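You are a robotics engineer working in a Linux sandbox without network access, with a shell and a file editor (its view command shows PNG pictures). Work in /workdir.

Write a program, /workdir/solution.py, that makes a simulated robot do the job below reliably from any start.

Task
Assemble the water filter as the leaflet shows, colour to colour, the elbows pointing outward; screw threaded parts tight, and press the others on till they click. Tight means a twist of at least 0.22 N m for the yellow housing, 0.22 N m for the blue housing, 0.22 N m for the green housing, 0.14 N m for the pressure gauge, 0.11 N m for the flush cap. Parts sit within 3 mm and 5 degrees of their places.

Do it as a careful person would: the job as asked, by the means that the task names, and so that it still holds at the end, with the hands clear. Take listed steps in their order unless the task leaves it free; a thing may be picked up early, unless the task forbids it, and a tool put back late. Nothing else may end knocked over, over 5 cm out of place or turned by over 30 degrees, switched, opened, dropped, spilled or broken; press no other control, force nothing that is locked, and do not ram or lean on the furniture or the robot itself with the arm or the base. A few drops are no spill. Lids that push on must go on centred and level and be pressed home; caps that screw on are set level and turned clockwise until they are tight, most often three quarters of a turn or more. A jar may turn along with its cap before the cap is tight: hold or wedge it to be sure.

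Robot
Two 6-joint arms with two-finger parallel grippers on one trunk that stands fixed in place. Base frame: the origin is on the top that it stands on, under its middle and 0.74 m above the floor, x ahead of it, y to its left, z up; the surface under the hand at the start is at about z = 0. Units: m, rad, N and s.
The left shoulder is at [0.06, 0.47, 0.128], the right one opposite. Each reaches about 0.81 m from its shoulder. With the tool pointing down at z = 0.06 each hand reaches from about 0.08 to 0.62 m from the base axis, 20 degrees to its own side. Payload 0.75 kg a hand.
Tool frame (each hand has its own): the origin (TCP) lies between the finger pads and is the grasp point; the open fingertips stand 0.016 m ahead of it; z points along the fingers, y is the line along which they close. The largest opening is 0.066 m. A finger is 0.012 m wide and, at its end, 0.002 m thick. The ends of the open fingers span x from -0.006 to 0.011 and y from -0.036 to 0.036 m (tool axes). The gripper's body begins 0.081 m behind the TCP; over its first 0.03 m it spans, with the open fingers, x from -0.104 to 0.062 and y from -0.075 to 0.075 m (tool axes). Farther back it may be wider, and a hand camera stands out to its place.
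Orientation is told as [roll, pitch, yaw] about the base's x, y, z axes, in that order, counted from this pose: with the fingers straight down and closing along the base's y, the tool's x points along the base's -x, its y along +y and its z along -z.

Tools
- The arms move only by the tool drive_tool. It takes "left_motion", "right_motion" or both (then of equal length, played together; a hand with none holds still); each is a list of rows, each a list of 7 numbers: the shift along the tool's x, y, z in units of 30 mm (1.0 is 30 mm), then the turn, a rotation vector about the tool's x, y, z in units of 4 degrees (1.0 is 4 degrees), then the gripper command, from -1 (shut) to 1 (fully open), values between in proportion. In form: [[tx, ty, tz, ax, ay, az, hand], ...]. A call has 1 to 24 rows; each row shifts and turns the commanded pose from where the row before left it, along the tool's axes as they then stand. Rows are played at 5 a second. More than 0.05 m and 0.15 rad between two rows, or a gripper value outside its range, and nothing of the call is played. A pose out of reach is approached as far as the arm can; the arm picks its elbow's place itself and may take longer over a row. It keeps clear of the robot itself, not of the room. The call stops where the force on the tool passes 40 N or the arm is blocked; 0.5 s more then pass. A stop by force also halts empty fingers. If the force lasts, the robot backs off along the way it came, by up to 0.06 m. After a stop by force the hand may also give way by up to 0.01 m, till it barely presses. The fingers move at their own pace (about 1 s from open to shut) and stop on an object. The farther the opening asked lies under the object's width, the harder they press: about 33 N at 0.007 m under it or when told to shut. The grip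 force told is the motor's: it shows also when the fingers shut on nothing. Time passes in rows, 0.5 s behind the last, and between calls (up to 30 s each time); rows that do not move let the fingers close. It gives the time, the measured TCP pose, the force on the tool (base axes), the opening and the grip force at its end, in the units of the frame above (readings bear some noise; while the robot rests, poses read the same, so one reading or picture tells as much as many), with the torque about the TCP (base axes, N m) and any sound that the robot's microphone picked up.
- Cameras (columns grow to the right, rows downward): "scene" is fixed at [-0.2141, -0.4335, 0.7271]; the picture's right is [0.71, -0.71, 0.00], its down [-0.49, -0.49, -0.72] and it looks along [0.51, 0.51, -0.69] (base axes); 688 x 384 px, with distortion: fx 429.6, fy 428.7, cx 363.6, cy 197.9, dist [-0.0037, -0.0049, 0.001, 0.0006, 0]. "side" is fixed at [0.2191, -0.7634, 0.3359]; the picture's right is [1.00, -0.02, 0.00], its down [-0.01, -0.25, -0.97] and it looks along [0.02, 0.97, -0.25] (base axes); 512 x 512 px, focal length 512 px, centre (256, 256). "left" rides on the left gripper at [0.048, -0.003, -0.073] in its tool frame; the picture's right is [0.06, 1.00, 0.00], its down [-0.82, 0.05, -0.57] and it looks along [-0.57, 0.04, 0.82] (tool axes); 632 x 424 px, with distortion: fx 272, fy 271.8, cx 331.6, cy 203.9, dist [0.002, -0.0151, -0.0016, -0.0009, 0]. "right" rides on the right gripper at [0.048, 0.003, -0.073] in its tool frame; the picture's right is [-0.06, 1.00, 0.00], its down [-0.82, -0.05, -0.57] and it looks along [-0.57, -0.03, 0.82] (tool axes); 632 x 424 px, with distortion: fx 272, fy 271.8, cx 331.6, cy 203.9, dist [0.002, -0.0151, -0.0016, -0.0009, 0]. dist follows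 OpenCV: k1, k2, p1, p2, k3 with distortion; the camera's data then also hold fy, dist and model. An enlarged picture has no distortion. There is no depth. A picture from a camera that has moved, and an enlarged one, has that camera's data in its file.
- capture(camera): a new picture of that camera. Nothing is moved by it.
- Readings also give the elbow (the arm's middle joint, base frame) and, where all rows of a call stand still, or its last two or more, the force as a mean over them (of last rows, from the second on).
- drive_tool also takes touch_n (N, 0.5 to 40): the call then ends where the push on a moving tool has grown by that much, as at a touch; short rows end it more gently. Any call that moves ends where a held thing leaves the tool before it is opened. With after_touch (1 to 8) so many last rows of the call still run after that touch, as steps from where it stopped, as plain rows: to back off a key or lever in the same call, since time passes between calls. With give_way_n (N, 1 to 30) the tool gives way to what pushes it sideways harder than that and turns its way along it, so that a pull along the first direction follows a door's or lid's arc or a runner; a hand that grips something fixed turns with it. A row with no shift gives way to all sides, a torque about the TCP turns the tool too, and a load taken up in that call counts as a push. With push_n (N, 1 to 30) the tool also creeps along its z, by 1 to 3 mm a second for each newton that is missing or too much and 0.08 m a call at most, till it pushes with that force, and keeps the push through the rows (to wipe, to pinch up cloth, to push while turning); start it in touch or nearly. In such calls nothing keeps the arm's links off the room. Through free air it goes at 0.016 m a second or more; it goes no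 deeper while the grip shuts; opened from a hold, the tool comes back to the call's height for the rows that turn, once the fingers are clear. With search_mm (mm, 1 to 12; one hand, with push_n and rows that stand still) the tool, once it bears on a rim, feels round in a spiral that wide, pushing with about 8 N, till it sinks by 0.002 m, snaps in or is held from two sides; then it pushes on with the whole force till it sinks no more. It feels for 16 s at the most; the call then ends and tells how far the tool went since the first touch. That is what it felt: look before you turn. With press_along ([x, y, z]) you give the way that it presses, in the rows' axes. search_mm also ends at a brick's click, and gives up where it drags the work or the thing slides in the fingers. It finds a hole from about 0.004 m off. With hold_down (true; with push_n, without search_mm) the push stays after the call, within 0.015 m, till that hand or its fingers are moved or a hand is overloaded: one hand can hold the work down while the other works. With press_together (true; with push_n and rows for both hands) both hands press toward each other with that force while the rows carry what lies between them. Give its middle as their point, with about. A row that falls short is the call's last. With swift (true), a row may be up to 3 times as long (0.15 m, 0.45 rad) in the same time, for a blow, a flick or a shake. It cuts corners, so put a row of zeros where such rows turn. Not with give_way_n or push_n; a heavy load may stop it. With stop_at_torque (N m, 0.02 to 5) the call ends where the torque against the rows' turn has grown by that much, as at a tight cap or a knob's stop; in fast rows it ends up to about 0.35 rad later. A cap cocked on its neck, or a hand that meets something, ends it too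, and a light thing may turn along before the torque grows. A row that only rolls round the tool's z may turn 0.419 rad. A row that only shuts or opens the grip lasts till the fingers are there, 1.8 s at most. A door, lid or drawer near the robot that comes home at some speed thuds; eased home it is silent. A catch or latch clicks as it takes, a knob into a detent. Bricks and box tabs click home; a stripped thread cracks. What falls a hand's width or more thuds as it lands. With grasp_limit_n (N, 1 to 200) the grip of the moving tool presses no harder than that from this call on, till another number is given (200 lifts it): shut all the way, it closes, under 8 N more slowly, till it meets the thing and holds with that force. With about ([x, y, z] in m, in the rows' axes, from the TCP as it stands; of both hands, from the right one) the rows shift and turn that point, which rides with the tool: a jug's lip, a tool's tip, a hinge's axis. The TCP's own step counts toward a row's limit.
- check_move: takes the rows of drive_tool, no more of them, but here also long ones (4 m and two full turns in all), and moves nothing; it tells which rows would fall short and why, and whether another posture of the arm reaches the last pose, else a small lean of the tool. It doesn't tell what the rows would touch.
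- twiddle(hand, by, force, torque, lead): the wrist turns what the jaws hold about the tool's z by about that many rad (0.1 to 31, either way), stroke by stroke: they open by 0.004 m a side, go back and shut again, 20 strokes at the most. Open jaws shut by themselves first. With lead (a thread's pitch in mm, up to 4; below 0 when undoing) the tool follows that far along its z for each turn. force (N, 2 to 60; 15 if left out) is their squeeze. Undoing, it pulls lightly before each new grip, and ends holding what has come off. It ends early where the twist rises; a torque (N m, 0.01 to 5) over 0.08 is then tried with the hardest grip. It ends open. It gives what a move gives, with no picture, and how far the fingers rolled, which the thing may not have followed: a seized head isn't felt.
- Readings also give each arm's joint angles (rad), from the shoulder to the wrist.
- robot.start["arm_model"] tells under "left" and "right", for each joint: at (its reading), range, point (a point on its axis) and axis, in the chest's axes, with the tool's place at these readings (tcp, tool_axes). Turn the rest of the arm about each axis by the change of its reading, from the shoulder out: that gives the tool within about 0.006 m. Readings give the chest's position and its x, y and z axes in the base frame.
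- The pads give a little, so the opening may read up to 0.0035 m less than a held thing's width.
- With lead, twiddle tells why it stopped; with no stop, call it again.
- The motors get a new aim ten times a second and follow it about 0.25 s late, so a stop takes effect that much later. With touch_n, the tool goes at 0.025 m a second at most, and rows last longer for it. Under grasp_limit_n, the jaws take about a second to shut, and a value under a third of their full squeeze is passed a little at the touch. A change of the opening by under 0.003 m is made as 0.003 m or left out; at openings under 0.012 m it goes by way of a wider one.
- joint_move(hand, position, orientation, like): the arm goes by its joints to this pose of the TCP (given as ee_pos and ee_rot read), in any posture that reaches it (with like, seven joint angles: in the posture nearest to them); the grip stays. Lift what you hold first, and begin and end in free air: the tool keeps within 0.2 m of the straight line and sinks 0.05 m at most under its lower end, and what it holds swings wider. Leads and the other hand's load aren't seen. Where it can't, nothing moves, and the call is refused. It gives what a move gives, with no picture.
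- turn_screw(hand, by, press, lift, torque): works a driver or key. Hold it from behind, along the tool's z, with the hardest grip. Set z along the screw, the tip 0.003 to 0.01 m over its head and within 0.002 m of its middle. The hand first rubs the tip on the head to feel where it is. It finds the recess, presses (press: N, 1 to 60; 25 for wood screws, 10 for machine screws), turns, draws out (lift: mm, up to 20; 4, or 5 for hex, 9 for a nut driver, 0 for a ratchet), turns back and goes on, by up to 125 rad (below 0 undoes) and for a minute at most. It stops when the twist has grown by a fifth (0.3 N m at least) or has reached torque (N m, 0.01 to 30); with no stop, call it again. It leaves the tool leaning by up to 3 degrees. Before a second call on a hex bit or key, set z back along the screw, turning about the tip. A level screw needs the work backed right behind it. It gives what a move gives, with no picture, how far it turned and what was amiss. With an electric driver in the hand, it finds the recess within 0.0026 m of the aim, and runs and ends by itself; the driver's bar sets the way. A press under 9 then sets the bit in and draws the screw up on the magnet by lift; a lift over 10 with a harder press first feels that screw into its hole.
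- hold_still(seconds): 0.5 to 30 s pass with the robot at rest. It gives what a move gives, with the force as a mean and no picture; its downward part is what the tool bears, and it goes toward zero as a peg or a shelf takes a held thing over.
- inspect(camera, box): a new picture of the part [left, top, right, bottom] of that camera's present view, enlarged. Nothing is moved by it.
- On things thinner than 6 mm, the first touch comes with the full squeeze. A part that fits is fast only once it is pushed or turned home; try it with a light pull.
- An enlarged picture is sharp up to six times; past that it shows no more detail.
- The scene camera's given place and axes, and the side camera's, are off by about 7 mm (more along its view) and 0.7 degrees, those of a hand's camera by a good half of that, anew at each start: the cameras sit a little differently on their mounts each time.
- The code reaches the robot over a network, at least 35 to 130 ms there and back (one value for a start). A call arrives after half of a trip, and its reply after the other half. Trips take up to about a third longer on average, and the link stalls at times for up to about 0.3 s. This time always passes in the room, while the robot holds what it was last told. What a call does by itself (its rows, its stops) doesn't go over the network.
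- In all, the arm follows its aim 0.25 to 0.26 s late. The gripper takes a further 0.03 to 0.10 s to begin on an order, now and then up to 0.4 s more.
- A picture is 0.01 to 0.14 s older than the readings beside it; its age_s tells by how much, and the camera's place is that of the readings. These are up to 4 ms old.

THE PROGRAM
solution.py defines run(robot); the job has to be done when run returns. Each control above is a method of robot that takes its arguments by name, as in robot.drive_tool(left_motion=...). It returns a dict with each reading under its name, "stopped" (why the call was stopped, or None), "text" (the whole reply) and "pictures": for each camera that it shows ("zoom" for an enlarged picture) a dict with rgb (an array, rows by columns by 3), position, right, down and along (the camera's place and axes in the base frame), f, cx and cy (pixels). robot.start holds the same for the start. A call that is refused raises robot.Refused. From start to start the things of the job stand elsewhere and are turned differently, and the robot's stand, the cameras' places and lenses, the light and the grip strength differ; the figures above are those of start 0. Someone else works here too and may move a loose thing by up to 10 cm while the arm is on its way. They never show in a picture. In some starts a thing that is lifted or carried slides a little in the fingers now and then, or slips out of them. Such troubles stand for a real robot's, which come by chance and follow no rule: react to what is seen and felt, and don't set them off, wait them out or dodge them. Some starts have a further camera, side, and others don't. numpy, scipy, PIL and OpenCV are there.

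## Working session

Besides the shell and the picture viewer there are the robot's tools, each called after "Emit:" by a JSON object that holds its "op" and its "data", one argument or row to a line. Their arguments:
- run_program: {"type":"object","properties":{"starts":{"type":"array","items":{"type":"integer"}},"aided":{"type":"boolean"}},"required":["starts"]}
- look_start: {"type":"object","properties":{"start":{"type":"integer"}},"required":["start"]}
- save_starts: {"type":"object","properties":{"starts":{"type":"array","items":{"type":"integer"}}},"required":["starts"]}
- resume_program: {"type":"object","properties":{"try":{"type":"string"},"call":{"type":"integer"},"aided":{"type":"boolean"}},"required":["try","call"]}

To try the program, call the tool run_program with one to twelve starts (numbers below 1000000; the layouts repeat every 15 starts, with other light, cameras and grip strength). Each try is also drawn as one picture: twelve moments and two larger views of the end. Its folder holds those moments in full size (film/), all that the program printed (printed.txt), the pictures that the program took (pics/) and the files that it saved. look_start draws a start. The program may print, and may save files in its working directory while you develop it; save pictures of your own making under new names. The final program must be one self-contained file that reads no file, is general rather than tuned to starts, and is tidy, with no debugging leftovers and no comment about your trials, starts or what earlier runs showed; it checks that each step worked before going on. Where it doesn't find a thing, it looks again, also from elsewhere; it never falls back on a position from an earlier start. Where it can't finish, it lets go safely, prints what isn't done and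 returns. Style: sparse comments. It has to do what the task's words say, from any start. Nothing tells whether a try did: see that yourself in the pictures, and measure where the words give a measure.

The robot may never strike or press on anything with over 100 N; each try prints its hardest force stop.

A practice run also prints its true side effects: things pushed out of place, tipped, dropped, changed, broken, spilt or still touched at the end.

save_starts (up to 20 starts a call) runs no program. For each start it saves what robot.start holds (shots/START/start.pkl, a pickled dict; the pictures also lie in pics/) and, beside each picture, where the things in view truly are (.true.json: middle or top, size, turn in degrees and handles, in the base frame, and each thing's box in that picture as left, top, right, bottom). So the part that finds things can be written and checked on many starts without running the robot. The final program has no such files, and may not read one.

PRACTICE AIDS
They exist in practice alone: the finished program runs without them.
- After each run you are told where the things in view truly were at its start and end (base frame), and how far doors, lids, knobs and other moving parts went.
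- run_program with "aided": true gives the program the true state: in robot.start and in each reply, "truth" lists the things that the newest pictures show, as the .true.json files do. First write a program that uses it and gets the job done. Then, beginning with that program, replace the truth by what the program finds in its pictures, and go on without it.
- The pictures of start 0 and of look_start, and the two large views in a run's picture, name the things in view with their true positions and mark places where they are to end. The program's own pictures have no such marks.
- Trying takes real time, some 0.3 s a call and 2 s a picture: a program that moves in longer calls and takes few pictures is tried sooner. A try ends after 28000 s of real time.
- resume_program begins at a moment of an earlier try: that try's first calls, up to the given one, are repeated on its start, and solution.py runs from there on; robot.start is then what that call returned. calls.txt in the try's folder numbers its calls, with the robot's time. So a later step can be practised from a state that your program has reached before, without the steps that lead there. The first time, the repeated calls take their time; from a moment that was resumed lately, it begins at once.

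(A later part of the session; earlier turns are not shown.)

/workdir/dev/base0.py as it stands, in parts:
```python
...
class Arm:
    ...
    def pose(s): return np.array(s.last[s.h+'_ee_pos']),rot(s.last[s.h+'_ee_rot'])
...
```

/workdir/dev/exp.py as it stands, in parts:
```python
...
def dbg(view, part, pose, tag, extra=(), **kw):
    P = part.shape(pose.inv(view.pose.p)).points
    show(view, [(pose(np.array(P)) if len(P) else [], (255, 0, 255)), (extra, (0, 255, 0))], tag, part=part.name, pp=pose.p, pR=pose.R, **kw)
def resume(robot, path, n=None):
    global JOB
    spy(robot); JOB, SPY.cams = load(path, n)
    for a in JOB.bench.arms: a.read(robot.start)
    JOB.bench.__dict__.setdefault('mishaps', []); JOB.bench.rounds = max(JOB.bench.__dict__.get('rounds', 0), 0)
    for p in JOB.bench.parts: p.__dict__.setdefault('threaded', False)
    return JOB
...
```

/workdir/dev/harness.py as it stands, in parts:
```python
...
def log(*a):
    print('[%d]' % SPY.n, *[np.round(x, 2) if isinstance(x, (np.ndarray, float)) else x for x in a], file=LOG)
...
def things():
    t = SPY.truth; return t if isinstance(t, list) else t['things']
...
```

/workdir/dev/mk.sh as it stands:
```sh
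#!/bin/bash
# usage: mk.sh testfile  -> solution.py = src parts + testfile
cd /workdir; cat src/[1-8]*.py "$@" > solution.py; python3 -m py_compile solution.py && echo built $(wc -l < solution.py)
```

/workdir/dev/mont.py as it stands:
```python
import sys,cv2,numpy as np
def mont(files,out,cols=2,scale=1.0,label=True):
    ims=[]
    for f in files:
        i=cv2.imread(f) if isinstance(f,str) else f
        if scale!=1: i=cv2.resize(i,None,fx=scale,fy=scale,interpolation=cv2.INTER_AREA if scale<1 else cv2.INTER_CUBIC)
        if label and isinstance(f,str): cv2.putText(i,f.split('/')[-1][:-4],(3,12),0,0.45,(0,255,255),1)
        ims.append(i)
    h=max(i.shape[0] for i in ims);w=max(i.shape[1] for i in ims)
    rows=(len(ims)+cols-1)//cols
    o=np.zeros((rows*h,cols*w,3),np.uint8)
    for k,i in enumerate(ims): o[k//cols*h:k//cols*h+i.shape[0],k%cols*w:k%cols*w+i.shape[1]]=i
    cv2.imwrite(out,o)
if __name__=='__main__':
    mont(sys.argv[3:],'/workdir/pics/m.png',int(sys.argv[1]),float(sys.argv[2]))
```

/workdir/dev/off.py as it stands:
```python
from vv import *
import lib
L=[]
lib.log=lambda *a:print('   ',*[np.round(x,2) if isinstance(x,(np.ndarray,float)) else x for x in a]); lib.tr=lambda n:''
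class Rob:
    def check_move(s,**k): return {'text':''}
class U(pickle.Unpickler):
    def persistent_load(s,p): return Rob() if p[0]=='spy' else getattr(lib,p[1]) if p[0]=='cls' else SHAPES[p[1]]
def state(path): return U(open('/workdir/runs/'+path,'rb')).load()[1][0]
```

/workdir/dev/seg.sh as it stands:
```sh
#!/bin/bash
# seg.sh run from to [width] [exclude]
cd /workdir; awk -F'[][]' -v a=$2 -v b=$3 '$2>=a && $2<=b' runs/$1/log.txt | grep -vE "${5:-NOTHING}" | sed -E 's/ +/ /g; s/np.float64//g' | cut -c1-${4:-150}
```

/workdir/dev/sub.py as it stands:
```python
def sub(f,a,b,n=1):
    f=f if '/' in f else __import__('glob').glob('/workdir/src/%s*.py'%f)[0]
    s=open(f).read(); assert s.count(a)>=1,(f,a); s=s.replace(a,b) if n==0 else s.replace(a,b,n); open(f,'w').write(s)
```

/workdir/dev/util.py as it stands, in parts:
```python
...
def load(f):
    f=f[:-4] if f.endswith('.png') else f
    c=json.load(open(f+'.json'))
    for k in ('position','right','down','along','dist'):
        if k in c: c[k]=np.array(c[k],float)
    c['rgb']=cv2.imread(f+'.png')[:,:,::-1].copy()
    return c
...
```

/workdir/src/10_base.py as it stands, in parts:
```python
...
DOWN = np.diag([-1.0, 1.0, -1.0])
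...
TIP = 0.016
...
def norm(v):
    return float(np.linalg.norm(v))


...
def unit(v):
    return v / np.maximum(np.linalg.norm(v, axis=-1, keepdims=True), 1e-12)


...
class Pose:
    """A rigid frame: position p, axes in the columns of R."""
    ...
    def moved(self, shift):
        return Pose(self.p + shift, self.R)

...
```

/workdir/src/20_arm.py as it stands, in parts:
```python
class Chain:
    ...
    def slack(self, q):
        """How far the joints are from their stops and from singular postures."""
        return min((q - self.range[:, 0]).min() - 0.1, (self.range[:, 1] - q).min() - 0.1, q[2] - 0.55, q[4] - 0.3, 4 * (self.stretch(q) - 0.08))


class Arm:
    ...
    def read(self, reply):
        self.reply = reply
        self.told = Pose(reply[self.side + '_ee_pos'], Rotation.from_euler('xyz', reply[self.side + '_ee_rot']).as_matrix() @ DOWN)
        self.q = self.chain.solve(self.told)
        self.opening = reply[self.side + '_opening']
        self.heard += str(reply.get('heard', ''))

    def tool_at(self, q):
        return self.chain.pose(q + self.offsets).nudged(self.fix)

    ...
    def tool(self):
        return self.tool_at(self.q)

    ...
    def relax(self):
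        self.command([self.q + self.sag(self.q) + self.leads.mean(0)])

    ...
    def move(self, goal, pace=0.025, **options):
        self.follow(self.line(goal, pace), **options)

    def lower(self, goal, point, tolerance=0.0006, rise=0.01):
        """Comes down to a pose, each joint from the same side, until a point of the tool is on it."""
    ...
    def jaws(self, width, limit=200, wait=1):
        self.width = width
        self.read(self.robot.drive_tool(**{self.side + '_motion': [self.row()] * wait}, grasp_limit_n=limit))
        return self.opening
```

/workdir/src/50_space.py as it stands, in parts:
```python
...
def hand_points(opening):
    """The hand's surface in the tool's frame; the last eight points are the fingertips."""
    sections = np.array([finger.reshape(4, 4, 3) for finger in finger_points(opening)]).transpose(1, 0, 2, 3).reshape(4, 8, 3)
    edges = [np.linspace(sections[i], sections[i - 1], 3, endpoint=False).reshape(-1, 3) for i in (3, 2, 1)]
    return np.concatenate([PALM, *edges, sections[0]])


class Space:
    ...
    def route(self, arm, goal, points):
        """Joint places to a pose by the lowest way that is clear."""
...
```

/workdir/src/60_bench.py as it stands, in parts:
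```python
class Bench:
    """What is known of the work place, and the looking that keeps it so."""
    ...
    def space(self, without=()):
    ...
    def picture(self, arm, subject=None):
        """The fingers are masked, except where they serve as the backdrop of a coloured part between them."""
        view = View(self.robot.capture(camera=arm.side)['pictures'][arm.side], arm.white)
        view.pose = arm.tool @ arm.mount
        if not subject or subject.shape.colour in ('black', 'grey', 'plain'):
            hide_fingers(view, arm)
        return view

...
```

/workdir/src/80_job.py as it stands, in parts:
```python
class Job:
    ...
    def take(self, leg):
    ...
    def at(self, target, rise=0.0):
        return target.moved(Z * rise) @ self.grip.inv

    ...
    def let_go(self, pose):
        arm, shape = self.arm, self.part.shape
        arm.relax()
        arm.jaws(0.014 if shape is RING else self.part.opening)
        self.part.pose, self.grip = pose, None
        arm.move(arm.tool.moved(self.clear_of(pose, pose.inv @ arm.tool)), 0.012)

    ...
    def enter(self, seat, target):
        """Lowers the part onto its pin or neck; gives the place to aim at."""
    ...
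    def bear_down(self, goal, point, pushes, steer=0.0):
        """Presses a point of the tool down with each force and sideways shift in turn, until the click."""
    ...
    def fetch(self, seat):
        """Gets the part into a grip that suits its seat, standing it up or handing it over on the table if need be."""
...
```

View /workdir/shots/22/pics/000_scene.png

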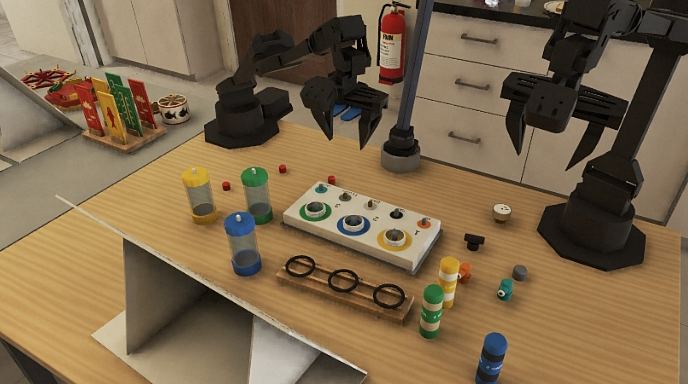

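```bash
cd /workdir/dev; cat lib.py | head -20; cat vv.py | head -30; cat > /tmp/b.py <<'E'
import sys; sys.path.insert(0,'/workdir/dev')
from off import *
s=pickle.load(open('/workdir/shots/22/start.pkl','rb'))
class R:
    start=s
    def joint_move(self,**k): print('jm',k); return s
    def drive_tool(self,**k):
        for kk,v in k.items():
            if kk.endswith('motion'): print(kk); print(np.round(v,2))
        return s
b=Bench(R(),[]); a=b.arms[1]; print(a.q, a.chain.bend, a.chain.slack(a.q))
home = Pose(a.chain.shoulder + [0.24, 0.02 * a.sign, 0.17], DOWN)
way=b.space().route(a,home,hand_points(.066))
for q in way: print(np.round(q,2), np.round(a.tool_at(q).p,3))
E
python3 /tmp/b.py
```

```text
import glob,pickle,json,sys,time
for f in sorted(glob.glob('/workdir/src/[1-8]*.py')): exec(compile(open(f).read(),f,'exec'))
np.set_printoptions(suppress=True,linewidth=200,precision=4)
from mont import mont
class Fake:
    def __init__(s,start): s.start=start
def show(view,items=(),scale=1,box=None):
    im=np.clip(view.image*215,0,255).astype(np.uint8)[...,::-1].copy()
    im[view.hidden>.5]=im[view.hidden>.5]*.6+np.array([60,0,60])
    if scale!=1: im=cv2.resize(im,None,fx=scale,fy=scale,interpolation=cv2.INTER_CUBIC)
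    for P,col in items:
        if len(P):
            for u in view.project(np.array(P)):
                u=((u+.5)*scale).astype(int)
                if 0<=u[0]<im.shape[1] and 0<=u[1]<im.shape[0]: im[u[1],u[0]]=col; cv2.circle(im,(int(u[0]),int(u[1])),1 if scale>1.4 else 0,col,-1)
    if box is not None: b=(np.array(box)*scale).astype(int);im=im[b[1]:b[3],b[0]:b[2]]
    return im
from sv import *
def loadv(f):
    d=pickle.load(open(f,'rb')); v=mkview(d); return v,d['part'],Pose(d['pp'],d['pR']),d
def crop(v,sh,pose,items=(),scale=4,half=60):
    c=v.project(pose(Z*sh.height*(.9 if sh.height>.11 else .5))); c=np.clip(c,half,v.size-half)
    return show(v,items,scale,(c[0]-half,c[1]-half,c[0]+half,c[1]+half))
jm {'hand': 'left', 'position': [0.32927058871952847, 0.3607252227365888, 0.31429568960861287], 'orientation': [-0.0036657326657727344, -0.004482010730133101, -2.505733796429304e-05], 'like': [0.3843302604395436, -0.1945230775860842, 0.0, 1.494187067939091, 0.0017804189061994984, 1.8363988427565825, 0.3847690817742659]}
jm {'hand': 'right', 'position': [0.28757290570416677, 0.0022391388442021608, 0.23750512783989167], 'orientation': [0.014634726740151597, -0.00690864375253164, 0.003001308101602447], 'like': [1.1216633095578261, 0.8391799209454986, 0.0, 0.19584727370848887, 0.0002070900365510439, 2.0903830868515647, 1.1187157264443897]}
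[1.1217 0.871  0.1958 0.0002 2.0904 1.1187] 0.19584727370848887 -0.3541527262915112
[1.07 0.81 0.26 0.   2.08 1.06] [ 0.311 -0.014  0.232]
[1.01 0.76 0.33 0.   2.06 1.01] [ 0.332 -0.035  0.243]
[0.96 0.7  0.4  0.   2.05 0.95] [ 0.35  -0.057  0.254]
[0.9  0.65 0.47 0.   2.04 0.9 ] [ 0.367 -0.081  0.263]
[0.85 0.59 0.54 0.   2.02 0.85] [ 0.381 -0.106  0.273]
[0.79 0.53 0.61 0.   2.01 0.79] [ 0.393 -0.132  0.281]
[0.74 0.48 0.68 0.   2.   0.74] [ 0.402 -0.158  0.289]
[0.68 0.42 0.74 0.   1.98 0.68] [ 0.41  -0.185  0.296]
[0.63 0.37 0.81 0.   1.97 0.63] [ 0.414 -0.212  0.302]
[0.57 0.31 0.88 0.   1.96 0.57] [ 0.417 -0.239  0.307]
[0.52 0.25 0.95 0.   1.95 0.52] [ 0.417 -0.266  0.311]
[0.46 0.2  1.02 0.   1.93 0.46] [ 0.415 -0.292  0.315]
[0.41 0.14 1.09 0.   1.92 0.41] [ 0.411 -0.318  0.317]
[0.35 0.08 1.16 0.   1.91 0.35] [ 0.405 -0.342  0.319]
[0.3  0.03 1.23 0.   1.89 0.3 ] [ 0.396 -0.366  0.32 ]
[ 0.25 -0.03  1.29  0.    1.88  0.24] [ 0.387 -0.388  0.32 ]
[ 0.19 -0.08  1.36  0.    1.87  0.19] [ 0.375 -0.409  0.318]
[ 0.14 -0.14  1.43  0.    1.85  0.14] [ 0.362 -0.429  0.316]
[ 0.08 -0.2   1.5   0.    1.84  0.08] [ 0.348 -0.447  0.313]
[ 0.03 -0.25  1.57  0.    1.83  0.03] [ 0.333 -0.463  0.309]
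[-0.03 -0.31  1.64  0.    1.81 -0.03] [ 0.317 -0.477  0.304]
[-0.08 -0.36  1.71  0.    1.8  -0.08] [ 0.3   -0.49   0.298]
```

```bash
cd /workdir; grep -n "STEP vent cap on the blue" runs/050_start21/log.txt runs/050_start24/log.txt; dev/seg.sh 050_start21 468 503 190 "lower|saved"
```

```text
runs/050_start21/log.txt:308:[460] STEP vent cap on the blue housing
runs/050_start21/log.txt:350:[553] STEP vent cap on the blue housing
runs/050_start24/log.txt:313:[726] STEP vent cap on the blue housing
runs/050_start24/log.txt:359:[817] STEP vent cap on the blue housing
[468] in hand [-0.06 0.17 0.21 -0.27 -0.06 0. ] 47 0.67 47 49
[470] in hand [-0.09 -0.03 0.13 0.35 0.17 -0. ] 50 0.71 50 50
[470] fix [ 0.56 0.15 -0.03 -0.12 0.01 -0. ] 107 0.93
[472] in hand [-0.03 0.05 0.06 0.49 -0.17 -0. ] 52 0.74 52 52
[472] fix [-0.13 -0.46 -0.05 0.58 0.18 -0. ] 82 0.85
[475] touch [-0.05 0.29 7.65] [1.9 5.1 4.9] [([0.312, 0.04, 0.173], -70.0, 0)]
[476] probe [ 0.11 -0.11 0.66] [ 6.35 11.84 8.38] [([0.312, 0.04, 0.166], -70.0, 0)]
[477] push 4 0 0 [ 0.09 -0.1 -1.33] [3.11 4.67 6.21] [([0.312, 0.04, 0.166], -70.0, 0)]
[478] push 9 0 0 [ 0.06 -0.2 -1.23] [ 5.87 10.11 8.71] [([0.312, 0.04, 0.166], -70.0, 0)]
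[479] push 14 0 0 [-0.04 -0.24 -1.38] [ 6.22 10.78 13.11] [([0.312, 0.04, 0.166], -70.0, 0)]
[480] push 19 0 0 [-1.18 -1.67 -3.4 ] [ 5.38 7.99 16.68] [([0.312, 0.04, 0.166], -65.0, 2)]
[481] push 24 0 0 [-1.32 -1.97 -3.59] [ 9.56 15.87 25.94] [([0.312, 0.04, 0.166], -63.0, 1)]
[485] seated [ 0.14 0.03 1.42 -0. -0. -0. ] 71 0.99 [([0.312, 0.04, 0.166], -60.0, 0)]
[489] push 4 0 0 [-1. -1.6 1.42] [ 3.94 7.66 13.45] [([0.312, 0.04, 0.166], -60.0, 2)]
[490] push 8 0 0 [-1.7 -2. 0.93] [ 0.31 0.04 12.38] [([0.312, 0.04, 0.166], -61.0, 5)]
[491] push 12 0 0 [-1.58 -2.34 0.26] [-3.79 -8.95 12.82] [([0.312, 0.04, 0.165], -60.0, 6)]
[492] push 16 0 0 [-1.61 -2.29 0.23] [ -4.51 -10.34 17.05] [([0.312, 0.04, 0.165], -60.0, 6)]
[493] push 20 0 0 [-1.61 -2.35 0.21] [ -5.43 -12.7 19.68] [([0.312, 0.04, 0.165], -61.0, 6)]
[494] push 24 0 0 [-1.48 -2.3 0.11] [ -7.31 -16.42 23.56] [([0.312, 0.04, 0.165], -61.0, 6)]
[495] push 28 0 0 [-1.65 -2.22 0.21] [ -9.33 -19.9 25.89] [([0.312, 0.04, 0.165], -61.0, 6)]
[496] push 32 0 0 [-1.62 -2.2 0.12] [-10.94 -23.69 28.6 ] [([0.312, 0.04, 0.165], -61.0, 6)]
[497] drive_tool stopped in row 2 (right hand): the force on the tool passed its limit at 40 N (the readings are from after the stop); the commanded pose is now the measured one stopped in r
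[501] TROUBLE vent cap on the blue housing it does not click [([0.312, 0.041, 0.166], -60.0, 0)]
```

```bash
cd /workdir; cat > dev/fixstat.py <<'E'
import glob,re,sys,collections,numpy as np
S=collections.defaultdict(list)
for f in sorted(sum([glob.glob('/workdir/runs/%s*/log.txt'%a) for a in sys.argv[1:]],[])):
    step=None
    for l in open(f):
        m=re.match(r'\[(\d+)\] STEP (.*)',l)
        if m: step=m.group(2)
        m=re.match(r'\[(\d+)\]\s+fix \[(.*)\] (\d+) ([\d.]+)',l)
        if m and step: S[step].append((int(m.group(3)),float(m.group(4)),np.linalg.norm(np.array(m.group(2).split(),float)[:2]),f.split('/')[3],m.group(1)))
for k,v in S.items():
    print(k[:34].ljust(34),len(v),'count',sorted(x[0] for x in v)[:4],'share',sorted(x[1] for x in v)[:4],'fix',np.round(sorted(x[2] for x in v)[-3:],1))
E
python3 dev/fixstat.py 050 043
```

```text
seal ring on the yellow neck       24 count [53, 55, 56, 59] share [0.9, 0.9, 0.91, 0.91] fix [0.9 1.  1.2]
seal ring on the blue neck         25 count [45, 47, 66, 67] share [0.76, 0.78, 0.8, 0.82] fix [1.1 1.1 2.1]
seal ring on the green neck        24 count [50, 58, 60, 63] share [0.89, 0.89, 0.9, 0.91] fix [1.  1.1 1.4]
yellow cartridge                   24 count [74, 76, 76, 85] share [0.91, 0.93, 0.95, 0.96] fix [0.6 0.7 0.9]
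blue cartridge                     24 count [65, 69, 98, 106] share [0.87, 0.89, 0.9, 0.93] fix [0.9 0.9 0.9]
green cartridge                    24 count [66, 74, 75, 76] share [0.98, 0.99, 1.0, 1.0] fix [0.8 1.1 1.1]
yellow housing                     24 count [12, 36, 69, 69] share [0.75, 0.88, 1.0, 1.0] fix [0.8 1.1 1.4]
blue housing                       24 count [76, 78, 78, 80] share [0.8, 0.88, 0.93, 0.96] fix [2.6 2.8 3.1]
green housing                      24 count [77, 80, 85, 87] share [0.85, 0.92, 0.95, 0.95] fix [1.  1.3 1.6]
vent cap on the yellow housing     25 count [34, 42, 42, 44] share [0.38, 0.43, 0.46, 0.49] fix [1.1 1.3 4.9]
vent cap on the blue housing       26 count [48, 56, 57, 57] share [0.53, 0.57, 0.61, 0.64] fix [1.7 1.8 4.3]
vent cap on the green housing      24 count [39, 42, 47, 49] share [0.53, 0.59, 0.63, 0.65] fix [1.2 1.3 2.1]
flush cap                          23 count [59, 64, 65, 66] share [0.83, 0.84, 0.85, 0.88] fix [1.1 1.2 2.7]
pressure gauge                     22 count [39, 44, 47, 50] share [0.73, 0.75, 0.78, 0.79] fix [1.  1.4 4.2]
tap grip                           22 count [48, 49, 51, 62] share [0.8, 0.9, 0.91, 0.91] fix [1.  1.1 4.8]
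orange elbow                       20 count [61, 62, 63, 64] share [0.88, 0.95, 0.99, 0.99] fix [1.2 1.4 5.8]
teal elbow                         20 count [36, 37, 43, 48] share [0.54, 0.57, 0.63, 0.71] fix [1.6 1.7 2.1]
```

```bash
cd /workdir; dev/seg.sh 050_start21 566 590 130 "lower|saved|see |in hand|fix|plan|direct" | head -14; echo; dev/seg.sh 050_start24 738 772 130 "lower|saved|see |in hand|fix|plan|direct"; echo;  dev/seg.sh 050_start24 825 850 130 "lower|saved|see |in hand|fix|plan|direct" | head -14; for s in 19 20 21 22 23 24 25 26; do echo -n "$s: "; awk '/STEP vent/{v=1} /STEP flush/{v=0} v&&/push/&&/snap/{printf "%s%s ", $3, (t?"T":"")} /seated/{t=1} /STEP/{t=0}' runs/050_start$s/log.txt; echo; done
```

```text
[571] touch [-0.57 0.06 6.46] [ 8.3 -12.7 3.3] [([0.312, 0.04, 0.171], -60.0, 1)]
[572] probe [-0.17 0.44 0.74] [ 4.46 -8.05 11.12] [([0.312, 0.041, 0.166], -60.0, 0)]
[573] push 4 0 0 [-0.07 0.44 -1.26] [ 2.62 -3.95 9.75] [([0.312, 0.041, 0.166], -60.0, 0)]
[574] push 9 0 0 [-0.08 0.56 -1.36] [ 1.41 -3.79 12.49] [([0.312, 0.041, 0.166], -60.0, 0)]
[575] push 14 0 0 [-0.11 0.59 -1.55] [ 3.97 -7.77 19.54] [([0.312, 0.041, 0.166], -60.0, 0)]
[576] push 19 0 0 [-0.15 0.65 -1.62] [ 1.1 -4.24 20.09] [([0.312, 0.041, 0.166], -60.0, 0)]
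[577] drive_tool heard: snap
[577] push 24 0 0 [ 0.01 0.68 -3.78] [ 1.04 -4.03 23.57] snap [([0.312, 0.04, 0.165], -60.0, 1)]
[581] seated [ 0.13 0.31 -0.6 0. -0. -0. ] 62 0.86 [([0.312, 0.04, 0.165], -60.0, 0)]
[581] END vent cap on the blue housing [([0.312, 0.04, 0.165], -60.0, 0)]
[581] STEP vent cap on the green housing
[588] shut 17.0 [ 1.04 0. 0.42 -0. 4.09 -0. ]

[745] touch [0.58 0.54 4.53] [-3.3 -4.5 -6.6] [([0.312, 0.04, 0.17], -99.0, 0)]
[746] probe [0.44 0.59 1.91] [ 5.69 11.26 4.06] [([0.312, 0.04, 0.167], -99.0, 0)]
[747] push 4 0 0 [ 0.43 0.59 -0.59] [1.51 3.87 0.55] [([0.312, 0.04, 0.167], -99.0, 0)]
[748] push 9 0 0 [ 0.49 0.56 -1.43] [1.73 4.52 4.26] [([0.312, 0.04, 0.166], -99.0, 1)]
[749] push 14 0 0 [ 0.3 -0.05 -2.05] [ 2.44 8.1 10.82] [([0.312, 0.04, 0.166], -98.0, 4)]
[750] push 19 0 0 [ 0.1 -0.42 -2.86] [ 4.44 12.44 15.4 ] [([0.312, 0.04, 0.165], -98.0, 5)]
[751] push 24 0 0 [ 0.03 -0.45 -2.95] [ 4.28 13.05 17.62] [([0.312, 0.04, 0.165], -97.0, 5)]
[755] seated [-0.08 0.25 1.8 0. 0. 0. ] 67 0.93 [([0.312, 0.04, 0.166], -98.0, 0)]
[760] push 4 0 0 [-0.83 -1.55 1.66] [1.62 3.7 9.95] [([0.312, 0.04, 0.166], -97.0, 6)]
[761] push 8 0 0 [-0.95 -1.74 1.48] [-1.67 -2.87 8.34] [([0.312, 0.039, 0.166], -97.0, 6)]
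[762] push 12 0 0 [-0.92 -1.64 1.23] [-3.16 -4.49 13.32] [([0.312, 0.04, 0.166], -96.0, 6)]
[763] push 16 0 0 [-1.24 -1.53 0.75] [-3.71 -5.16 15.55] [([0.312, 0.04, 0.165], -96.0, 6)]
[764] push 20 0 0 [-1.22 -1.53 0.77] [-4.93 -7.1 18.58] [([0.312, 0.04, 0.165], -96.0, 6)]
[765] push 24 0 0 [-1.15 -1.58 0.64] [-5.68 -7.74 20.79] [([0.312, 0.04, 0.165], -96.0, 7)]
[766] push 28 0 0 [-1.18 -1.58 0.56] [-6.34 -8.53 24.1 ] [([0.312, 0.04, 0.165], -95.0, 7)]
[767] push 32 0 0 [-1.12 -1.58 0.53] [ -7.21 -10.37 28.04] [([0.312, 0.039, 0.165], -95.0, 7)]
[768] push 35 0 0 [-1.12 -1.69 0.52] [ -8.09 -11. 30.53] [([0.312, 0.039, 0.165], -95.0, 7)]
[771] TROUBLE vent cap on the blue housing it does not click [([0.312, 0.04, 0.166], -95.0, 0)]

[827] shut 16.8 [-0.03 0. 0.32 -0. 0.98 0. ]
[835] touch [ 0.31 -0.17 8.05] [ 7.5 -11.9 5.1] [([0.312, 0.04, 0.173], -91.0, 0)]
[836] probe [0.12 0.5 1.12] [ 1.77 -3.31 10.08] [([0.312, 0.04, 0.166], -91.0, 0)]
[837] push 4 0 0 [ 0.12 0.5 -0.88] [-0.06 -0.19 9.59] [([0.312, 0.04, 0.166], -91.0, 0)]
[838] push 9 0 0 [ 0.1 0.64 -0.95] [-2.28 2.83 10.99] [([0.312, 0.04, 0.166], -91.0, 0)]
[839] push 14 0 0 [ 0.13 0.71 -1.13] [ 0.73 -1.77 18.61] [([0.312, 0.04, 0.166], -91.0, 0)]
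[840] drive_tool heard: snap
[840] push 19 0 0 [ 0.13 0.61 -2.33] [-0.63 -0.15 20.52] snap [([0.312, 0.04, 0.165], -91.0, 0)]
[844] seated [ 0.21 0.14 0.14 0. -0. 0. ] 62 0.86 [([0.312, 0.04, 0.165], -91.0, 0)]
[844] END vent cap on the blue housing [([0.312, 0.04, 0.165], -91.0, 0)]
[844] STEP vent cap on the green housing
19: 24 24 14 
20: 14 20T 24 
21: 24 24 19 
22: 9 14 19 
23: 14 14 14 
24: 19 19 14 
25: 14 14 24 
26: 14 14 14 
```

```bash
cd /workdir/dev; python3 - <<'E'
from sub import sub
sub('20', "/ (2 * self.upper * self.fore), -1, 1))", "/ (2 * self.upper * self.fore), -1, 0.98))")
E
cat > e9.py <<'E'
def run(robot):
    job = resume(robot, '050_start21/state_460.pkl')
    seat = job.seats[10]; home = job.bench.manifold @ seat.local
    job.part = part = min([p for p in job.bench.parts if p.name == seat.name and p.pose and not p.seat], key=lambda p: norm(p.pose.p - home.p))
    leg = job.fetch(seat); arm = job.arm; arm.heard = ''; shape = part.shape
    log([t for t in things() if t['name'] == 'vent cap'][:1])
    for trial, (off, ahead, forces) in enumerate([(0, 0, (4, 8, 12, 16, 20, 24, 28)), (0, 0, (2, 28)), (0, 0.004, (2, 10, 20, 28)), (0, -0.004, (2, 10, 20, 28)), (0.002, 0, (2, 10, 20, 28)), (-0.002, 0, (2, 10, 20, 28))]):
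        if trial == 0 or 'snap' in arm.heard:
            if trial: job.take(leg)
            arm.heard = ''
            aim = job.enter(seat, leg.target); R = arm.tool.R
            job.let_go(aim)
        log('TRIAL', off, ahead)
        out = unit((aim.p - arm.chain.shoulder) * [1, 1, 0])
        arm.jaws(0, 15)
        top = Pose(aim.p + Z * (shape.height + 0.001) + out * off, R) @ Pose(-Z * TIP)
        arm.lower(top.moved(Z * 0.006), Z * TIP, 0.001)
        job.bear_down(top, Z * TIP, [(f, ahead * f / 28, 0) for f in forces])
        dbg(job.bench.picture(arm, part), part, aim, 'press')
        arm.relax(); arm.move(top.moved(Z * 0.01)); arm.jaws(shape.opening)
E
cd ..; dev/mk.sh dev/harness.py dev/exp.py dev/e9.py
```

```text
built 1825
```

Emit:
{"op": "resume_program", "data": {
  "try": "050_start21",
  "call": 460,
  "aided": true
}}

```text
start 21: the program ran to its end; ended at 929 s after 151 calls; force stops 1, the hardest at 40 N; side effects: none; picture: runs/052_start21/film.png
truly, at the start (base frame, m): seal ring middle [0.422, 0.154, 0.029], turned -77.0 degrees; seal ring middle [0.442, 0.068, 0.029], turned -77.0 degrees; seal ring middle [0.461, -0.018, 0.029], turned -77.0 degrees; yellow cartridge middle [0.403, 0.361, 0.05], turned -109.0 degrees; yellow housing middle [0.545, -0.158, 0.063], turned -74.0 degrees; vent cap middle [0.154, -0.083, 0.009], turned -65.0 degrees; blue cartridge middle [0.264, 0.342, 0.05], turned -124.0 degrees; blue housing middle [0.454, -0.214, 0.063], turned -113.0 degrees; vent cap middle [0.368, -0.246, 0.009], turned -98.0 degrees; green cartridge middle [0.484, 0.233, 0.05], turned -83.0 degrees; green housing middle [0.337, -0.183, 0.063], turned -62.0 degrees; vent cap middle [0.24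, -0.167, 0.009], turned -70.0 degrees; orange elbow middle [0.307, 0.28, 0.019], turned -157.0 degrees; teal elbow middle [0.413, 0.257, 0.019], turned 25.0 degrees; tap grip middle [0.16, 0.16, 0.015], turned 11.0 degrees; pressure gauge middle [0.131, 0.238, 0.016], turned -120.0 degrees
truly, at the end (base frame, m): seal ring middle [0.313, 0.131, 0.038], turned -139.0 degrees; seal ring middle [0.313, 0.039, 0.038], turned -155.0 degrees; seal ring middle [0.312, -0.053, 0.038], turned -23.0 degrees; yellow cartridge middle [0.313, 0.131, 0.086], turned -155.0 degrees; yellow housing middle [0.313, 0.131, 0.103], turned 157.0 degrees; vent cap middle [0.313, 0.131, 0.165], turned -46.0 degrees; blue cartridge middle [0.312, 0.039, 0.086], turned -155.0 degrees; blue housing middle [0.312, 0.039, 0.103], turned 111.0 degrees; vent cap middle [0.368, -0.246, 0.009], turned -98.0 degrees; green cartridge middle [0.312, -0.053, 0.086], turned -158.0 degrees; green housing middle [0.312, -0.053, 0.103], turned 94.0 degrees; vent cap middle [0.312, 0.039, 0.166], turned -72.0 degrees; orange elbow middle [0.307, 0.28, 0.019], turned -157.0 degrees; teal elbow middle [0.413, 0.257, 0.019], turned 25.0 degrees; tap grip middle [0.16, 0.16, 0.015], turned 11.0 degrees; pressure gauge middle [0.131, 0.238, 0.016], turned -120.0 degrees
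```

```bash
cd /workdir; dev/seg.sh 052_start21 460 900 420 "lower|saved|see |in hand|fix|plan|direct|push|touch|probe" | head -3;  dev/seg.sh 052_start21 470 900 120 "lower|saved|see |in hand|fix|plan|direct" | sed -E 's/0\.00([0-9]{2})[0-9]+/0.00\1/'
```

```text
[466] shut 17.0 [ 0.01 0. -1.95 -0. -2.86 0. ]
[468] [{'name': 'vent cap', 'centre': [0.312, 0.132, 0.165], 'size': [0.018, 0.018, 0.017], 'yaw': -46.0, 'tilt': 0, 'foot_top_z': [0.156, 0.173]}]
[482] TRIAL 0 0
[478] touch [-0.22 0.31 7.51] [ 6.5 14.2 3.8] [([0.311, 0.04, 0.173], -70.0, 0)]
[479] probe [0.13 0.05 0.68] [ 6.05 11.69 5.95] [([0.312, 0.04, 0.166], -70.0, 0)]
[482] TRIAL 0 0
[485] push 4 0.0 0 [-1.06 -0.9 1.46] [ 1.48 3.39 11.39] [([0.312, 0.04, 0.166], -70.0, 5)]
[486] push 8 0.0 0 [-0.85 -1.27 1.08] [ 4.65 8.19 17.06] [([0.312, 0.04, 0.165], -69.0, 6)]
[487] push 12 0.0 0 [-0.85 -1.33 1.01] [ 4.9 8.37 18.56] [([0.312, 0.04, 0.165], -70.0, 6)]
[488] push 16 0.0 0 [-0.86 -1.42 0.92] [ 4.92 8.34 20.44] [([0.312, 0.04, 0.165], -70.0, 6)]
[489] drive_tool heard: snap
[489] push 20 0.0 0 [-1.69 -2.99 0.09] [ 5.03 7.5 23.71] snap [([0.312, 0.04, 0.165], -71.0, 3)]
[499] shut 17.0 [ 0.5 0. -2.34 0. 1.92 -0. ]
[502] drive_tool heard: pop
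[512] touch [0.2 0.61 8.36] [ 6.8 14.9 3.9] [([0.312, 0.04, 0.174], -71.0, 2)]
[513] probe [0.23 0.09 1.57] [4.48 9.16 4.93] [([0.312, 0.04, 0.167], -71.0, 2)]
[516] TRIAL 0 0
[519] push 2 0.0 0 [-1.54 -0.66 1.35] [ 3.65 8.46 12.26] pop [([0.312, 0.04, 0.166], -71.0, 5)]
[520] drive_tool heard: snap
[520] push 28 0.0 0 [-3.47 -5.06 -0.67] [ 3.45 4.09 28.64] popsnap [([0.312, 0.04, 0.165], -71.0, 3)]
[531] shut 17.0 [-0.39 0. -1.41 -0. -1.07 0. ]
[534] drive_tool heard: pop
[543] touch [ 0.65 -0.14 7.54] [ 6.2 14.8 3.9] [([0.312, 0.038, 0.173], -71.0, 2)]
[544] probe [ 0.37 -0.07 0.6 ] [5.08 9.58 7.9 ] [([0.312, 0.038, 0.166], -71.0, 2)]
[547] TRIAL 0 0.0
[550] push 2 0.0 0 [-1.31 0.12 1.84] [ 3.34 5.58 10.49] pop [([0.312, 0.039, 0.166], -70.0, 4)]
[551] push 10 0.0 0 [-1.1 -1.1 1.44] [-0.81 -2.85 12.48] pop [([0.312, 0.038, 0.166], -69.0, 6)]
[552] push 20 0.0 0 [-1.07 -1.13 1.13] [ 2.34 2.25 22.35] pop [([0.312, 0.038, 0.165], -70.0, 6)]
[553] push 28 0.0 0 [-1.18 -1.3 1.16] [-0.54 -3.66 25.34] pop [([0.312, 0.038, 0.165], -70.0, 7)]
[557] TRIAL 0 -0.0
[560] push 2 -0.0 0 [-0.46 -0.56 1.65] [ 3.73 7.61 12.36] pop [([0.312, 0.039, 0.166], -72.0, 4)]
[561] push 10 -0.0 0 [-0.82 -1.66 0.86] [ 5.85 10.11 18.49] pop [([0.312, 0.038, 0.165], -72.0, 6)]
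[562] push 20 -0.0 0 [-1.03 -1.81 0.8 ] [ 9.48 16.78 28.45] pop [([0.312, 0.038, 0.165], -72.0, 7)]
[563] drive_tool stopped in row 2 (right hand): the force on the tool passed its limit at 40 N (the readings are from af
[573] shut 17.0 [ 0.2 0. -2.18 0. 0.3 -0. ]
[576] drive_tool heard: pop
[586] touch [ 0.02 -0.42 7.56] [ 7.2 15.3 3.5] [([0.312, 0.038, 0.173], -71.0, 2)]
[587] probe [0.37 0.07 1.01] [ 5.4 10.53 5.82] [([0.312, 0.038, 0.166], -72.0, 3)]
[590] TRIAL 0.0 0
[593] push 2 0.0 0 [ 0.01 -1.09 2.22] [ 4.33 8.26 12.96] pop [([0.312, 0.038, 0.166], -70.0, 5)]
[594] push 10 0.0 0 [ 0.16 -1.59 1.73] [ 4.9 9.09 17.65] pop [([0.312, 0.038, 0.166], -70.0, 6)]
[595] push 20 0.0 0 [ 0.18 -1.83 1.58] [ 6.69 10.44 23.04] pop [([0.312, 0.038, 0.165], -70.0, 7)]
[596] push 28 0.0 0 [ 0.06 -2.09 1.52] [ 8.07 12.19 29.95] pop [([0.312, 0.038, 0.166], -71.0, 7)]
[600] TRIAL -0.0 0
[604] push 2 0.0 0 [-1.17 -0.53 1.2 ] [2.61 4.83 9.28] pop [([0.312, 0.039, 0.166], -70.0, 1)]
[605] push 10 0.0 0 [-1.72 -1.92 0.31] [ 4.71 7.93 17.02] pop [([0.312, 0.038, 0.165], -70.0, 6)]
[606] push 20 0.0 0 [-1.84 -2.08 0.16] [ 4.85 7.74 21.82] pop [([0.312, 0.038, 0.165], -70.0, 7)]
[607] push 28 0.0 0 [-3.42 -3.54 -0.56] [ 6.73 10.23 31.16] pop [([0.312, 0.038, 0.165], -71.0, 7)]
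```

```bash
cd /workdir; dev/seg.sh 052_start21 460 466 200 "lower|saved|see |in hand|fix"; for s in 19 20 21 22 23 24 25 26; do echo -n "$s: "; awk '/STEP/{n=$3" "$4} /plan/{l=$4" "$5} /END/&&/vent|tap|elbow/{printf "%s|", l}' runs/050_start$s/log.txt; echo; done
sed -i 's/enumerate(\[.*\]):/enumerate([(o, 0, (2, 10, 16, 22, 28)) for o in (0.004, 0.006, 0.008, 0.005, 0.003)]):/; s/log(.TRIAL., off, ahead)/log("TRIAL", off * 1000)/' dev/e9.py;  dev/mk.sh dev/harness.py dev/exp.py dev/e9.py
```

```text
[460] direct 1.04 [((0.04), 'left', 0), ((0.27), 'left', 0.15), ((0.89), 'left', 0.3), ((0.89), 'right', 0.3)]
[460] plan 1.04 right 0.3 [312.49 42.27 155.64]
[466] shut 17.0 [ 0.01 0. -1.95 -0. -2.86 0. ]
19: left 0.3|right 0.3|right 0|left 0.15|left 0.3|right 0.3|
20: left 0.15|right 0.3|right 0|left 0.15|left 0.3|right 0.3|
21: left 0|left 0|right 0|left 0.15|left 0.3|right 0.3|
22: left 0.15|right 0.3|right 0|left 0.15|left 0.3|right 0.3|
23: left 0.3|right 0.3|right 0|left 0.15|left 0.3|right 0.3|
24: left 0.15|left 0|right 0|left 0.15|left 0.3|right 0.3|
25: left 0|right 0.3|right 0|left 0.15|left 0.3|right 0.3|
26: left 0|left 0.3|right 0|left 0.15|left 0.3|right 0.3|
built 1825
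```

Emit:
{"op": "resume_program", "data": {
  "try": "050_start21",
  "call": 460,
  "aided": true
}}

```text
start 21: the program ran to its end; ended at 864 s after 84 calls; force stops 3, the hardest at 40 N; side effects: none; picture: runs/053_start21/film.png
truly, at the start (base frame, m): seal ring middle [0.422, 0.154, 0.029], turned -77.0 degrees; seal ring middle [0.442, 0.068, 0.029], turned -77.0 degrees; seal ring middle [0.461, -0.018, 0.029], turned -77.0 degrees; yellow cartridge middle [0.403, 0.361, 0.05], turned -109.0 degrees; yellow housing middle [0.545, -0.158, 0.063], turned -74.0 degrees; vent cap middle [0.154, -0.083, 0.009], turned -65.0 degrees; blue cartridge middle [0.264, 0.342, 0.05], turned -124.0 degrees; blue housing middle [0.454, -0.214, 0.063], turned -113.0 degrees; vent cap middle [0.368, -0.246, 0.009], turned -98.0 degrees; green cartridge middle [0.484, 0.233, 0.05], turned -83.0 degrees; green housing middle [0.337, -0.183, 0.063], turned -62.0 degrees; vent cap middle [0.24, -0.167, 0.009], turned -70.0 degrees; orange elbow middle [0.307, 0.28, 0.019], turned -157.0 degrees; teal elbow middle [0.413, 0.257, 0.019], turned 25.0 degrees; tap grip middle [0.16, 0.16, 0.015], turned 11.0 degrees; pressure gauge middle [0.131, 0.238, 0.016], turned -120.0 degrees
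truly, at the end (base frame, m): seal ring middle [0.313, 0.133, 0.038], turned -139.0 degrees; seal ring middle [0.313, 0.041, 0.038], turned -155.0 degrees; seal ring middle [0.312, -0.051, 0.038], turned -23.0 degrees; yellow cartridge middle [0.312, 0.132, 0.086], turned -154.0 degrees; yellow housing middle [0.312, 0.132, 0.103], turned 158.0 degrees; vent cap middle [0.312, 0.132, 0.165], turned -46.0 degrees; blue cartridge middle [0.312, 0.04, 0.086], turned -155.0 degrees; blue housing middle [0.312, 0.04, 0.103], turned 112.0 degrees; vent cap middle [0.368, -0.246, 0.009], turned -98.0 degrees; green cartridge middle [0.312, -0.052, 0.086], turned -158.0 degrees; green housing middle [0.312, -0.052, 0.103], turned 95.0 degrees; vent cap middle [0.312, 0.041, 0.166], turned -78.0 degrees; orange elbow middle [0.307, 0.28, 0.019], turned -157.0 degrees; teal elbow middle [0.413, 0.257, 0.019], turned 25.0 degrees; tap grip middle [0.16, 0.16, 0.015], turned 11.0 degrees; pressure gauge middle [0.131, 0.238, 0.016], turned -120.0 degrees
```

```bash
cd /workdir; dev/seg.sh 053_start21 470 900 120 "lower|saved|see |in hand|fix|plan|direct|touch|probe|shut|heard"
```

```text
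[480] TRIAL 4.0
[485] push 2 0.0 0 [-0.28 0.28 2.49] [ 4.59 9.6 12.15] [([0.312, 0.04, 0.166], -69.0, 2)]
[486] push 10 0.0 0 [-0.53 -0.62 2. ] [ 6.11 10.71 17.83] [([0.312, 0.04, 0.165], -69.0, 6)]
[487] push 16 0.0 0 [-1.08 -1.51 1.82] [ 4.04 5.19 18.98] [([0.312, 0.04, 0.165], -69.0, 6)]
[488] push 22 0.0 0 [-1.1 -1.6 1.83] [ 7.35 12.39 26.74] [([0.312, 0.04, 0.165], -69.0, 6)]
[489] drive_tool stopped in row 3 (right hand): the force on the tool passed its limit at 40 N (the readings are from af
[494] TRIAL 6.0
[497] push 2 0.0 0 [-0.52 -0.33 2.68] [ 5.22 10.65 12.75] [([0.312, 0.04, 0.166], -70.0, 4)]
[498] push 10 0.0 0 [-0.51 -1.02 2.09] [ 5.08 8.74 16.54] [([0.312, 0.04, 0.165], -70.0, 6)]
[499] push 16 0.0 0 [-0.4 -1.1 2.02] [ 1.17 -0.03 15.22] [([0.312, 0.04, 0.165], -70.0, 6)]
[500] push 22 0.0 0 [-0.52 -1.24 1.98] [ 6.67 9.81 24.01] [([0.312, 0.04, 0.165], -70.0, 6)]
[501] push 28 0.0 0 [-0.62 -1.29 1.93] [ 6.77 8.77 29.74] [([0.312, 0.04, 0.165], -70.0, 7)]
[505] TRIAL 8.0
[509] push 2 0.0 0 [ 0.25 -0.23 2.57] [ 5.03 10.26 12.49] [([0.312, 0.04, 0.166], -71.0, 1)]
[510] push 10 0.0 0 [ 0.08 -1.23 2.28] [ 4.3 7.25 17.27] [([0.312, 0.04, 0.165], -71.0, 5)]
[511] push 16 0.0 0 [ 0.08 -1.56 2.14] [ 7.71 12.87 24.13] [([0.312, 0.04, 0.165], -72.0, 6)]
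[512] push 22 0.0 0 [ 0.07 -1.62 2.18] [ 7.59 12.09 28.05] [([0.312, 0.04, 0.165], -72.0, 6)]
[513] drive_tool stopped in row 3 (right hand): the force on the tool passed its limit at 40 N (the readings are from af
[518] TRIAL 5.0
[522] push 2 0.0 0 [ 0.38 -1.15 2.67] [ 4.8 9.34 11.94] [([0.312, 0.04, 0.166], -74.0, 1)]
[523] push 10 0.0 0 [-0.1 -2.38 1.86] [ 3.13 4.96 15.23] [([0.312, 0.04, 0.165], -74.0, 6)]
[524] push 16 0.0 0 [-0.07 -2.54 1.9 ] [ 6.04 9.69 22.05] [([0.312, 0.04, 0.165], -74.0, 6)]
[525] push 22 0.0 0 [-0.17 -2.66 1.86] [ 5.64 8.54 26.51] [([0.312, 0.04, 0.165], -74.0, 6)]
[526] drive_tool stopped in row 3 (right hand): the force on the tool passed its limit at 40 N (the readings are from af
[531] TRIAL 3.0
[536] push 2 0.0 0 [-0.78 -0.98 2.46] [ 4.31 8.59 12.71] [([0.312, 0.04, 0.166], -75.0, 4)]
[537] push 10 0.0 0 [-0.75 -1.87 1.97] [ 2.3 3.11 13.43] [([0.312, 0.04, 0.166], -75.0, 7)]
[538] push 16 0.0 0 [-0.65 -2. 1.73] [ 6.67 10.43 20.5 ] [([0.312, 0.04, 0.165], -75.0, 7)]
[539] push 22 0.0 0 [-0.65 -2.2 1.73] [ 4.16 4.98 23.81] [([0.312, 0.04, 0.166], -75.0, 7)]
[540] push 28 0.0 0 [-0.73 -2.28 1.66] [ 7.22 10.97 30.67] [([0.312, 0.04, 0.166], -75.0, 7)]
```

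```bash
cd /workdir; python3 - <<'E'
s=open('dev/e9.py').read()
import re
s=re.sub(r'for trial, .*\n', 'for trial, (off, ahead, steer) in enumerate([(0.005, 0.003, 0), (0.005, 0.0, 0.7), (0.005, 0.006, 0), (0.005, 0.003, 1.0), (0.0, 0.005, 0)]):\n', s)
s=s.replace('[(f, ahead * f / 28, 0) for f in forces]', '[(f, ahead, 0) for f in (2, 8, 14, 20, 24, 28)], steer').replace('off * 1000)', 'off * 1000, ahead * 1000, steer)')
open('dev/e9.py','w').write(s)
E
dev/mk.sh dev/harness.py dev/exp.py dev/e9.py
```

```text
built 1825
```

Emit:
{"op": "resume_program", "data": {
  "try": "050_start21",
  "call": 460,
  "aided": true
}}

```text
start 21: the program ran to its end; ended at 881 s after 103 calls; force stops 1, the hardest at 40 N; side effects: none; picture: runs/054_start21/film.png
truly, at the start (base frame, m): seal ring middle [0.422, 0.154, 0.029], turned -77.0 degrees; seal ring middle [0.442, 0.068, 0.029], turned -77.0 degrees; seal ring middle [0.461, -0.018, 0.029], turned -77.0 degrees; yellow cartridge middle [0.403, 0.361, 0.05], turned -109.0 degrees; yellow housing middle [0.545, -0.158, 0.063], turned -74.0 degrees; vent cap middle [0.154, -0.083, 0.009], turned -65.0 degrees; blue cartridge middle [0.264, 0.342, 0.05], turned -124.0 degrees; blue housing middle [0.454, -0.214, 0.063], turned -113.0 degrees; vent cap middle [0.368, -0.246, 0.009], turned -98.0 degrees; green cartridge middle [0.484, 0.233, 0.05], turned -83.0 degrees; green housing middle [0.337, -0.183, 0.063], turned -62.0 degrees; vent cap middle [0.24, -0.167, 0.009], turned -70.0 degrees; orange elbow middle [0.307, 0.28, 0.019], turned -157.0 degrees; teal elbow middle [0.413, 0.257, 0.019], turned 25.0 degrees; tap grip middle [0.16, 0.16, 0.015], turned 11.0 degrees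; pressure gauge middle [0.131, 0.238, 0.016], turned -120.0 degrees
truly, at the end (base frame, m): seal ring middle [0.313, 0.132, 0.038], turned -139.0 degrees; seal ring middle [0.313, 0.04, 0.038], turned -155.0 degrees; seal ring middle [0.312, -0.052, 0.038], turned -23.0 degrees; yellow cartridge middle [0.312, 0.132, 0.086], turned -155.0 degrees; yellow housing middle [0.312, 0.132, 0.103], turned 158.0 degrees; vent cap middle [0.312, 0.132, 0.165], turned -46.0 degrees; blue cartridge middle [0.312, 0.04, 0.086], turned -155.0 degrees; blue housing middle [0.312, 0.04, 0.103], turned 111.0 degrees; vent cap middle [0.368, -0.246, 0.009], turned -98.0 degrees; green cartridge middle [0.312, -0.052, 0.086], turned -158.0 degrees; green housing middle [0.312, -0.052, 0.103], turned 94.0 degrees; vent cap middle [0.312, 0.04, 0.166], turned -75.0 degrees; orange elbow middle [0.307, 0.28, 0.019], turned -157.0 degrees; teal elbow middle [0.413, 0.257, 0.019], turned 25.0 degrees; tap grip middle [0.16, 0.16, 0.015], turned 11.0 degrees; pressure gauge middle [0.131, 0.238, 0.016], turned -120.0 degrees
```

```bash
cd /workdir; dev/seg.sh 054_start21 470 900 120 "lower|saved|see |in hand|fix|plan|direct|touch|probe|shut|heard" | sed -E 's/\[\(\[.*\], [-0-9.]+, ([0-9]+)\)\]/tilt \1/'
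```

```text
[480] TRIAL 5.0 3.0 0
[483] push 2 0.0 0 [-0.79 0.4 2.87] [0.32 0.68 6.09] tilt 0
[484] push 8 0.0 0 [-0.99 0.2 2.57] [-1.41 -3.28 12.26] tilt 2
[485] push 14 0.0 0 [-1.48 -0.98 1.95] [ 0.9 -0.62 18.75] tilt 6
[486] push 20 0.0 0 [-1.54 -1.04 1.88] [ 1.74 1.01 25.31] tilt 6
[487] push 24 0.0 0 [-1.54 -1.08 1.93] [ 4.03 5.47 30.26] tilt 6
[488] drive_tool stopped in row 2 (right hand): the force on the tool passed its limit at 40 N (the readings are from af
[493] TRIAL 5.0 0.0 0.7
[497] push 2 0.0 0 [-1.49 -0.77 2.3 ] [ 4.52 9.34 11.64] tilt 4
[498] push 8 0.0 0 [-1.83 -1.28 2.1 ] [ 1.03 0.67 11.16] tilt 6
[499] push 14 0.0 0 [-1.65 -1.55 1.94] [ 1.9 2.53 17.79] tilt 6
[500] push 20 0.0 0 [-1.76 -1.61 1.82] [-1.93 -6.43 17.99] tilt 6
[501] push 24 0.0 0 [-1.75 -1.58 1.79] [-2.89 -7.84 22.45] tilt 6
[502] push 28 0.0 0 [-1.79 -1.51 1.69] [ -5.22 -12.54 24.44] tilt 6
[506] TRIAL 5.0 6.0 0
[509] push 2 0.01 0 [0.35 1.79 2.88] [ -6.03 -12.59 1.05] tilt 1
[510] push 8 0.01 0 [0.2 1.64 2.65] [-3.49 -8.45 10.55] tilt 0
[511] push 14 0.01 0 [-0.62 1.54 2.17] [ 1.62 1.67 20.43] tilt 3
[512] push 20 0.01 0 [-0.06 1.06 1.59] [ 4.11 6.36 26.82] snap tilt 1
[538] TRIAL 5.0 3.0 1.0
[542] push 2 0.0 0 [-0.33 -0.76 2.97] [-1.75 -4.12 3.98] tilt 2
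[543] push 8 0.0 0 [-0.88 -0.96 2.19] [-3.53 -8.11 9.96] tilt 5
[544] push 14 0.0 0 [-0.68 -1.22 1.86] [-2.03 -6.35 16.03] tilt 6
[545] push 20 0.0 0 [-0.63 -1.31 1.88] [-3.74 -9.77 19.6 ] tilt 6
[546] push 24 0.0 0 [-0.71 -1.33 1.83] [ -4.32 -11.81 22.65] tilt 6
[547] push 28 0.0 0 [-0.72 -1.34 1.82] [ -4.93 -13.41 25.64] tilt 6
[551] TRIAL 0.0 5.0 0
[554] push 2 0.0 0 [-0.18 1.24 2.48] [-2.12 -5.02 6.65] tilt 0
[555] push 8 0.0 0 [-1.39 0.58 1.75] [-3.24 -7.88 10.01] tilt 5
[556] push 14 0.0 0 [-0.87 -0.21 1.17] [ 1.71 0.51 17.7 ] tilt 6
[557] push 20 0.0 0 [-0.93 -0.31 1.18] [ 1.86 0.73 22.87] tilt 6
[558] push 24 0.0 0 [-1.05 -0.36 1.13] [ 1.43 -0.27 23.92] tilt 7
[559] push 28 0.0 0 [-1.2 -0.43 1.15] [ 1.09 -1.38 25.5 ] tilt 7
```

```bash
cd /workdir; cat > dev/e9.py <<'E'
def run(robot):
    job = resume(robot, '050_start21/state_460.pkl')
    seat = job.seats[10]; home = job.bench.manifold @ seat.local
    job.part = part = min([p for p in job.bench.parts if p.name == seat.name and p.pose and not p.seat], key=lambda p: norm(p.pose.p - home.p))
    leg = job.fetch(seat); arm = job.arm; arm.heard = ''; shape = part.shape
    for trial, (ahead, forces) in enumerate([(0.003, (9, 16, 22, 27)), (0.0, (9, 16, 22, 27)), (0.005, (9, 16, 22, 27)), (0.003, (27, 29)), (0.0, (27, 29)), (0.003, (9, 16, 22, 27))]):
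        if trial: job.take(leg)
        arm.heard = ''
        aim = job.enter(seat, leg.target)
        log("TRIAL", ahead * 1000, job.grip.p * 1000)
        job.bear_down(job.at(aim, 0.002), job.grip.p, [(f, ahead, 0) for f in forces])
        job.let_go(aim)
E
dev/mk.sh dev/harness.py dev/exp.py dev/e9.py
```

```text
built 1817
```

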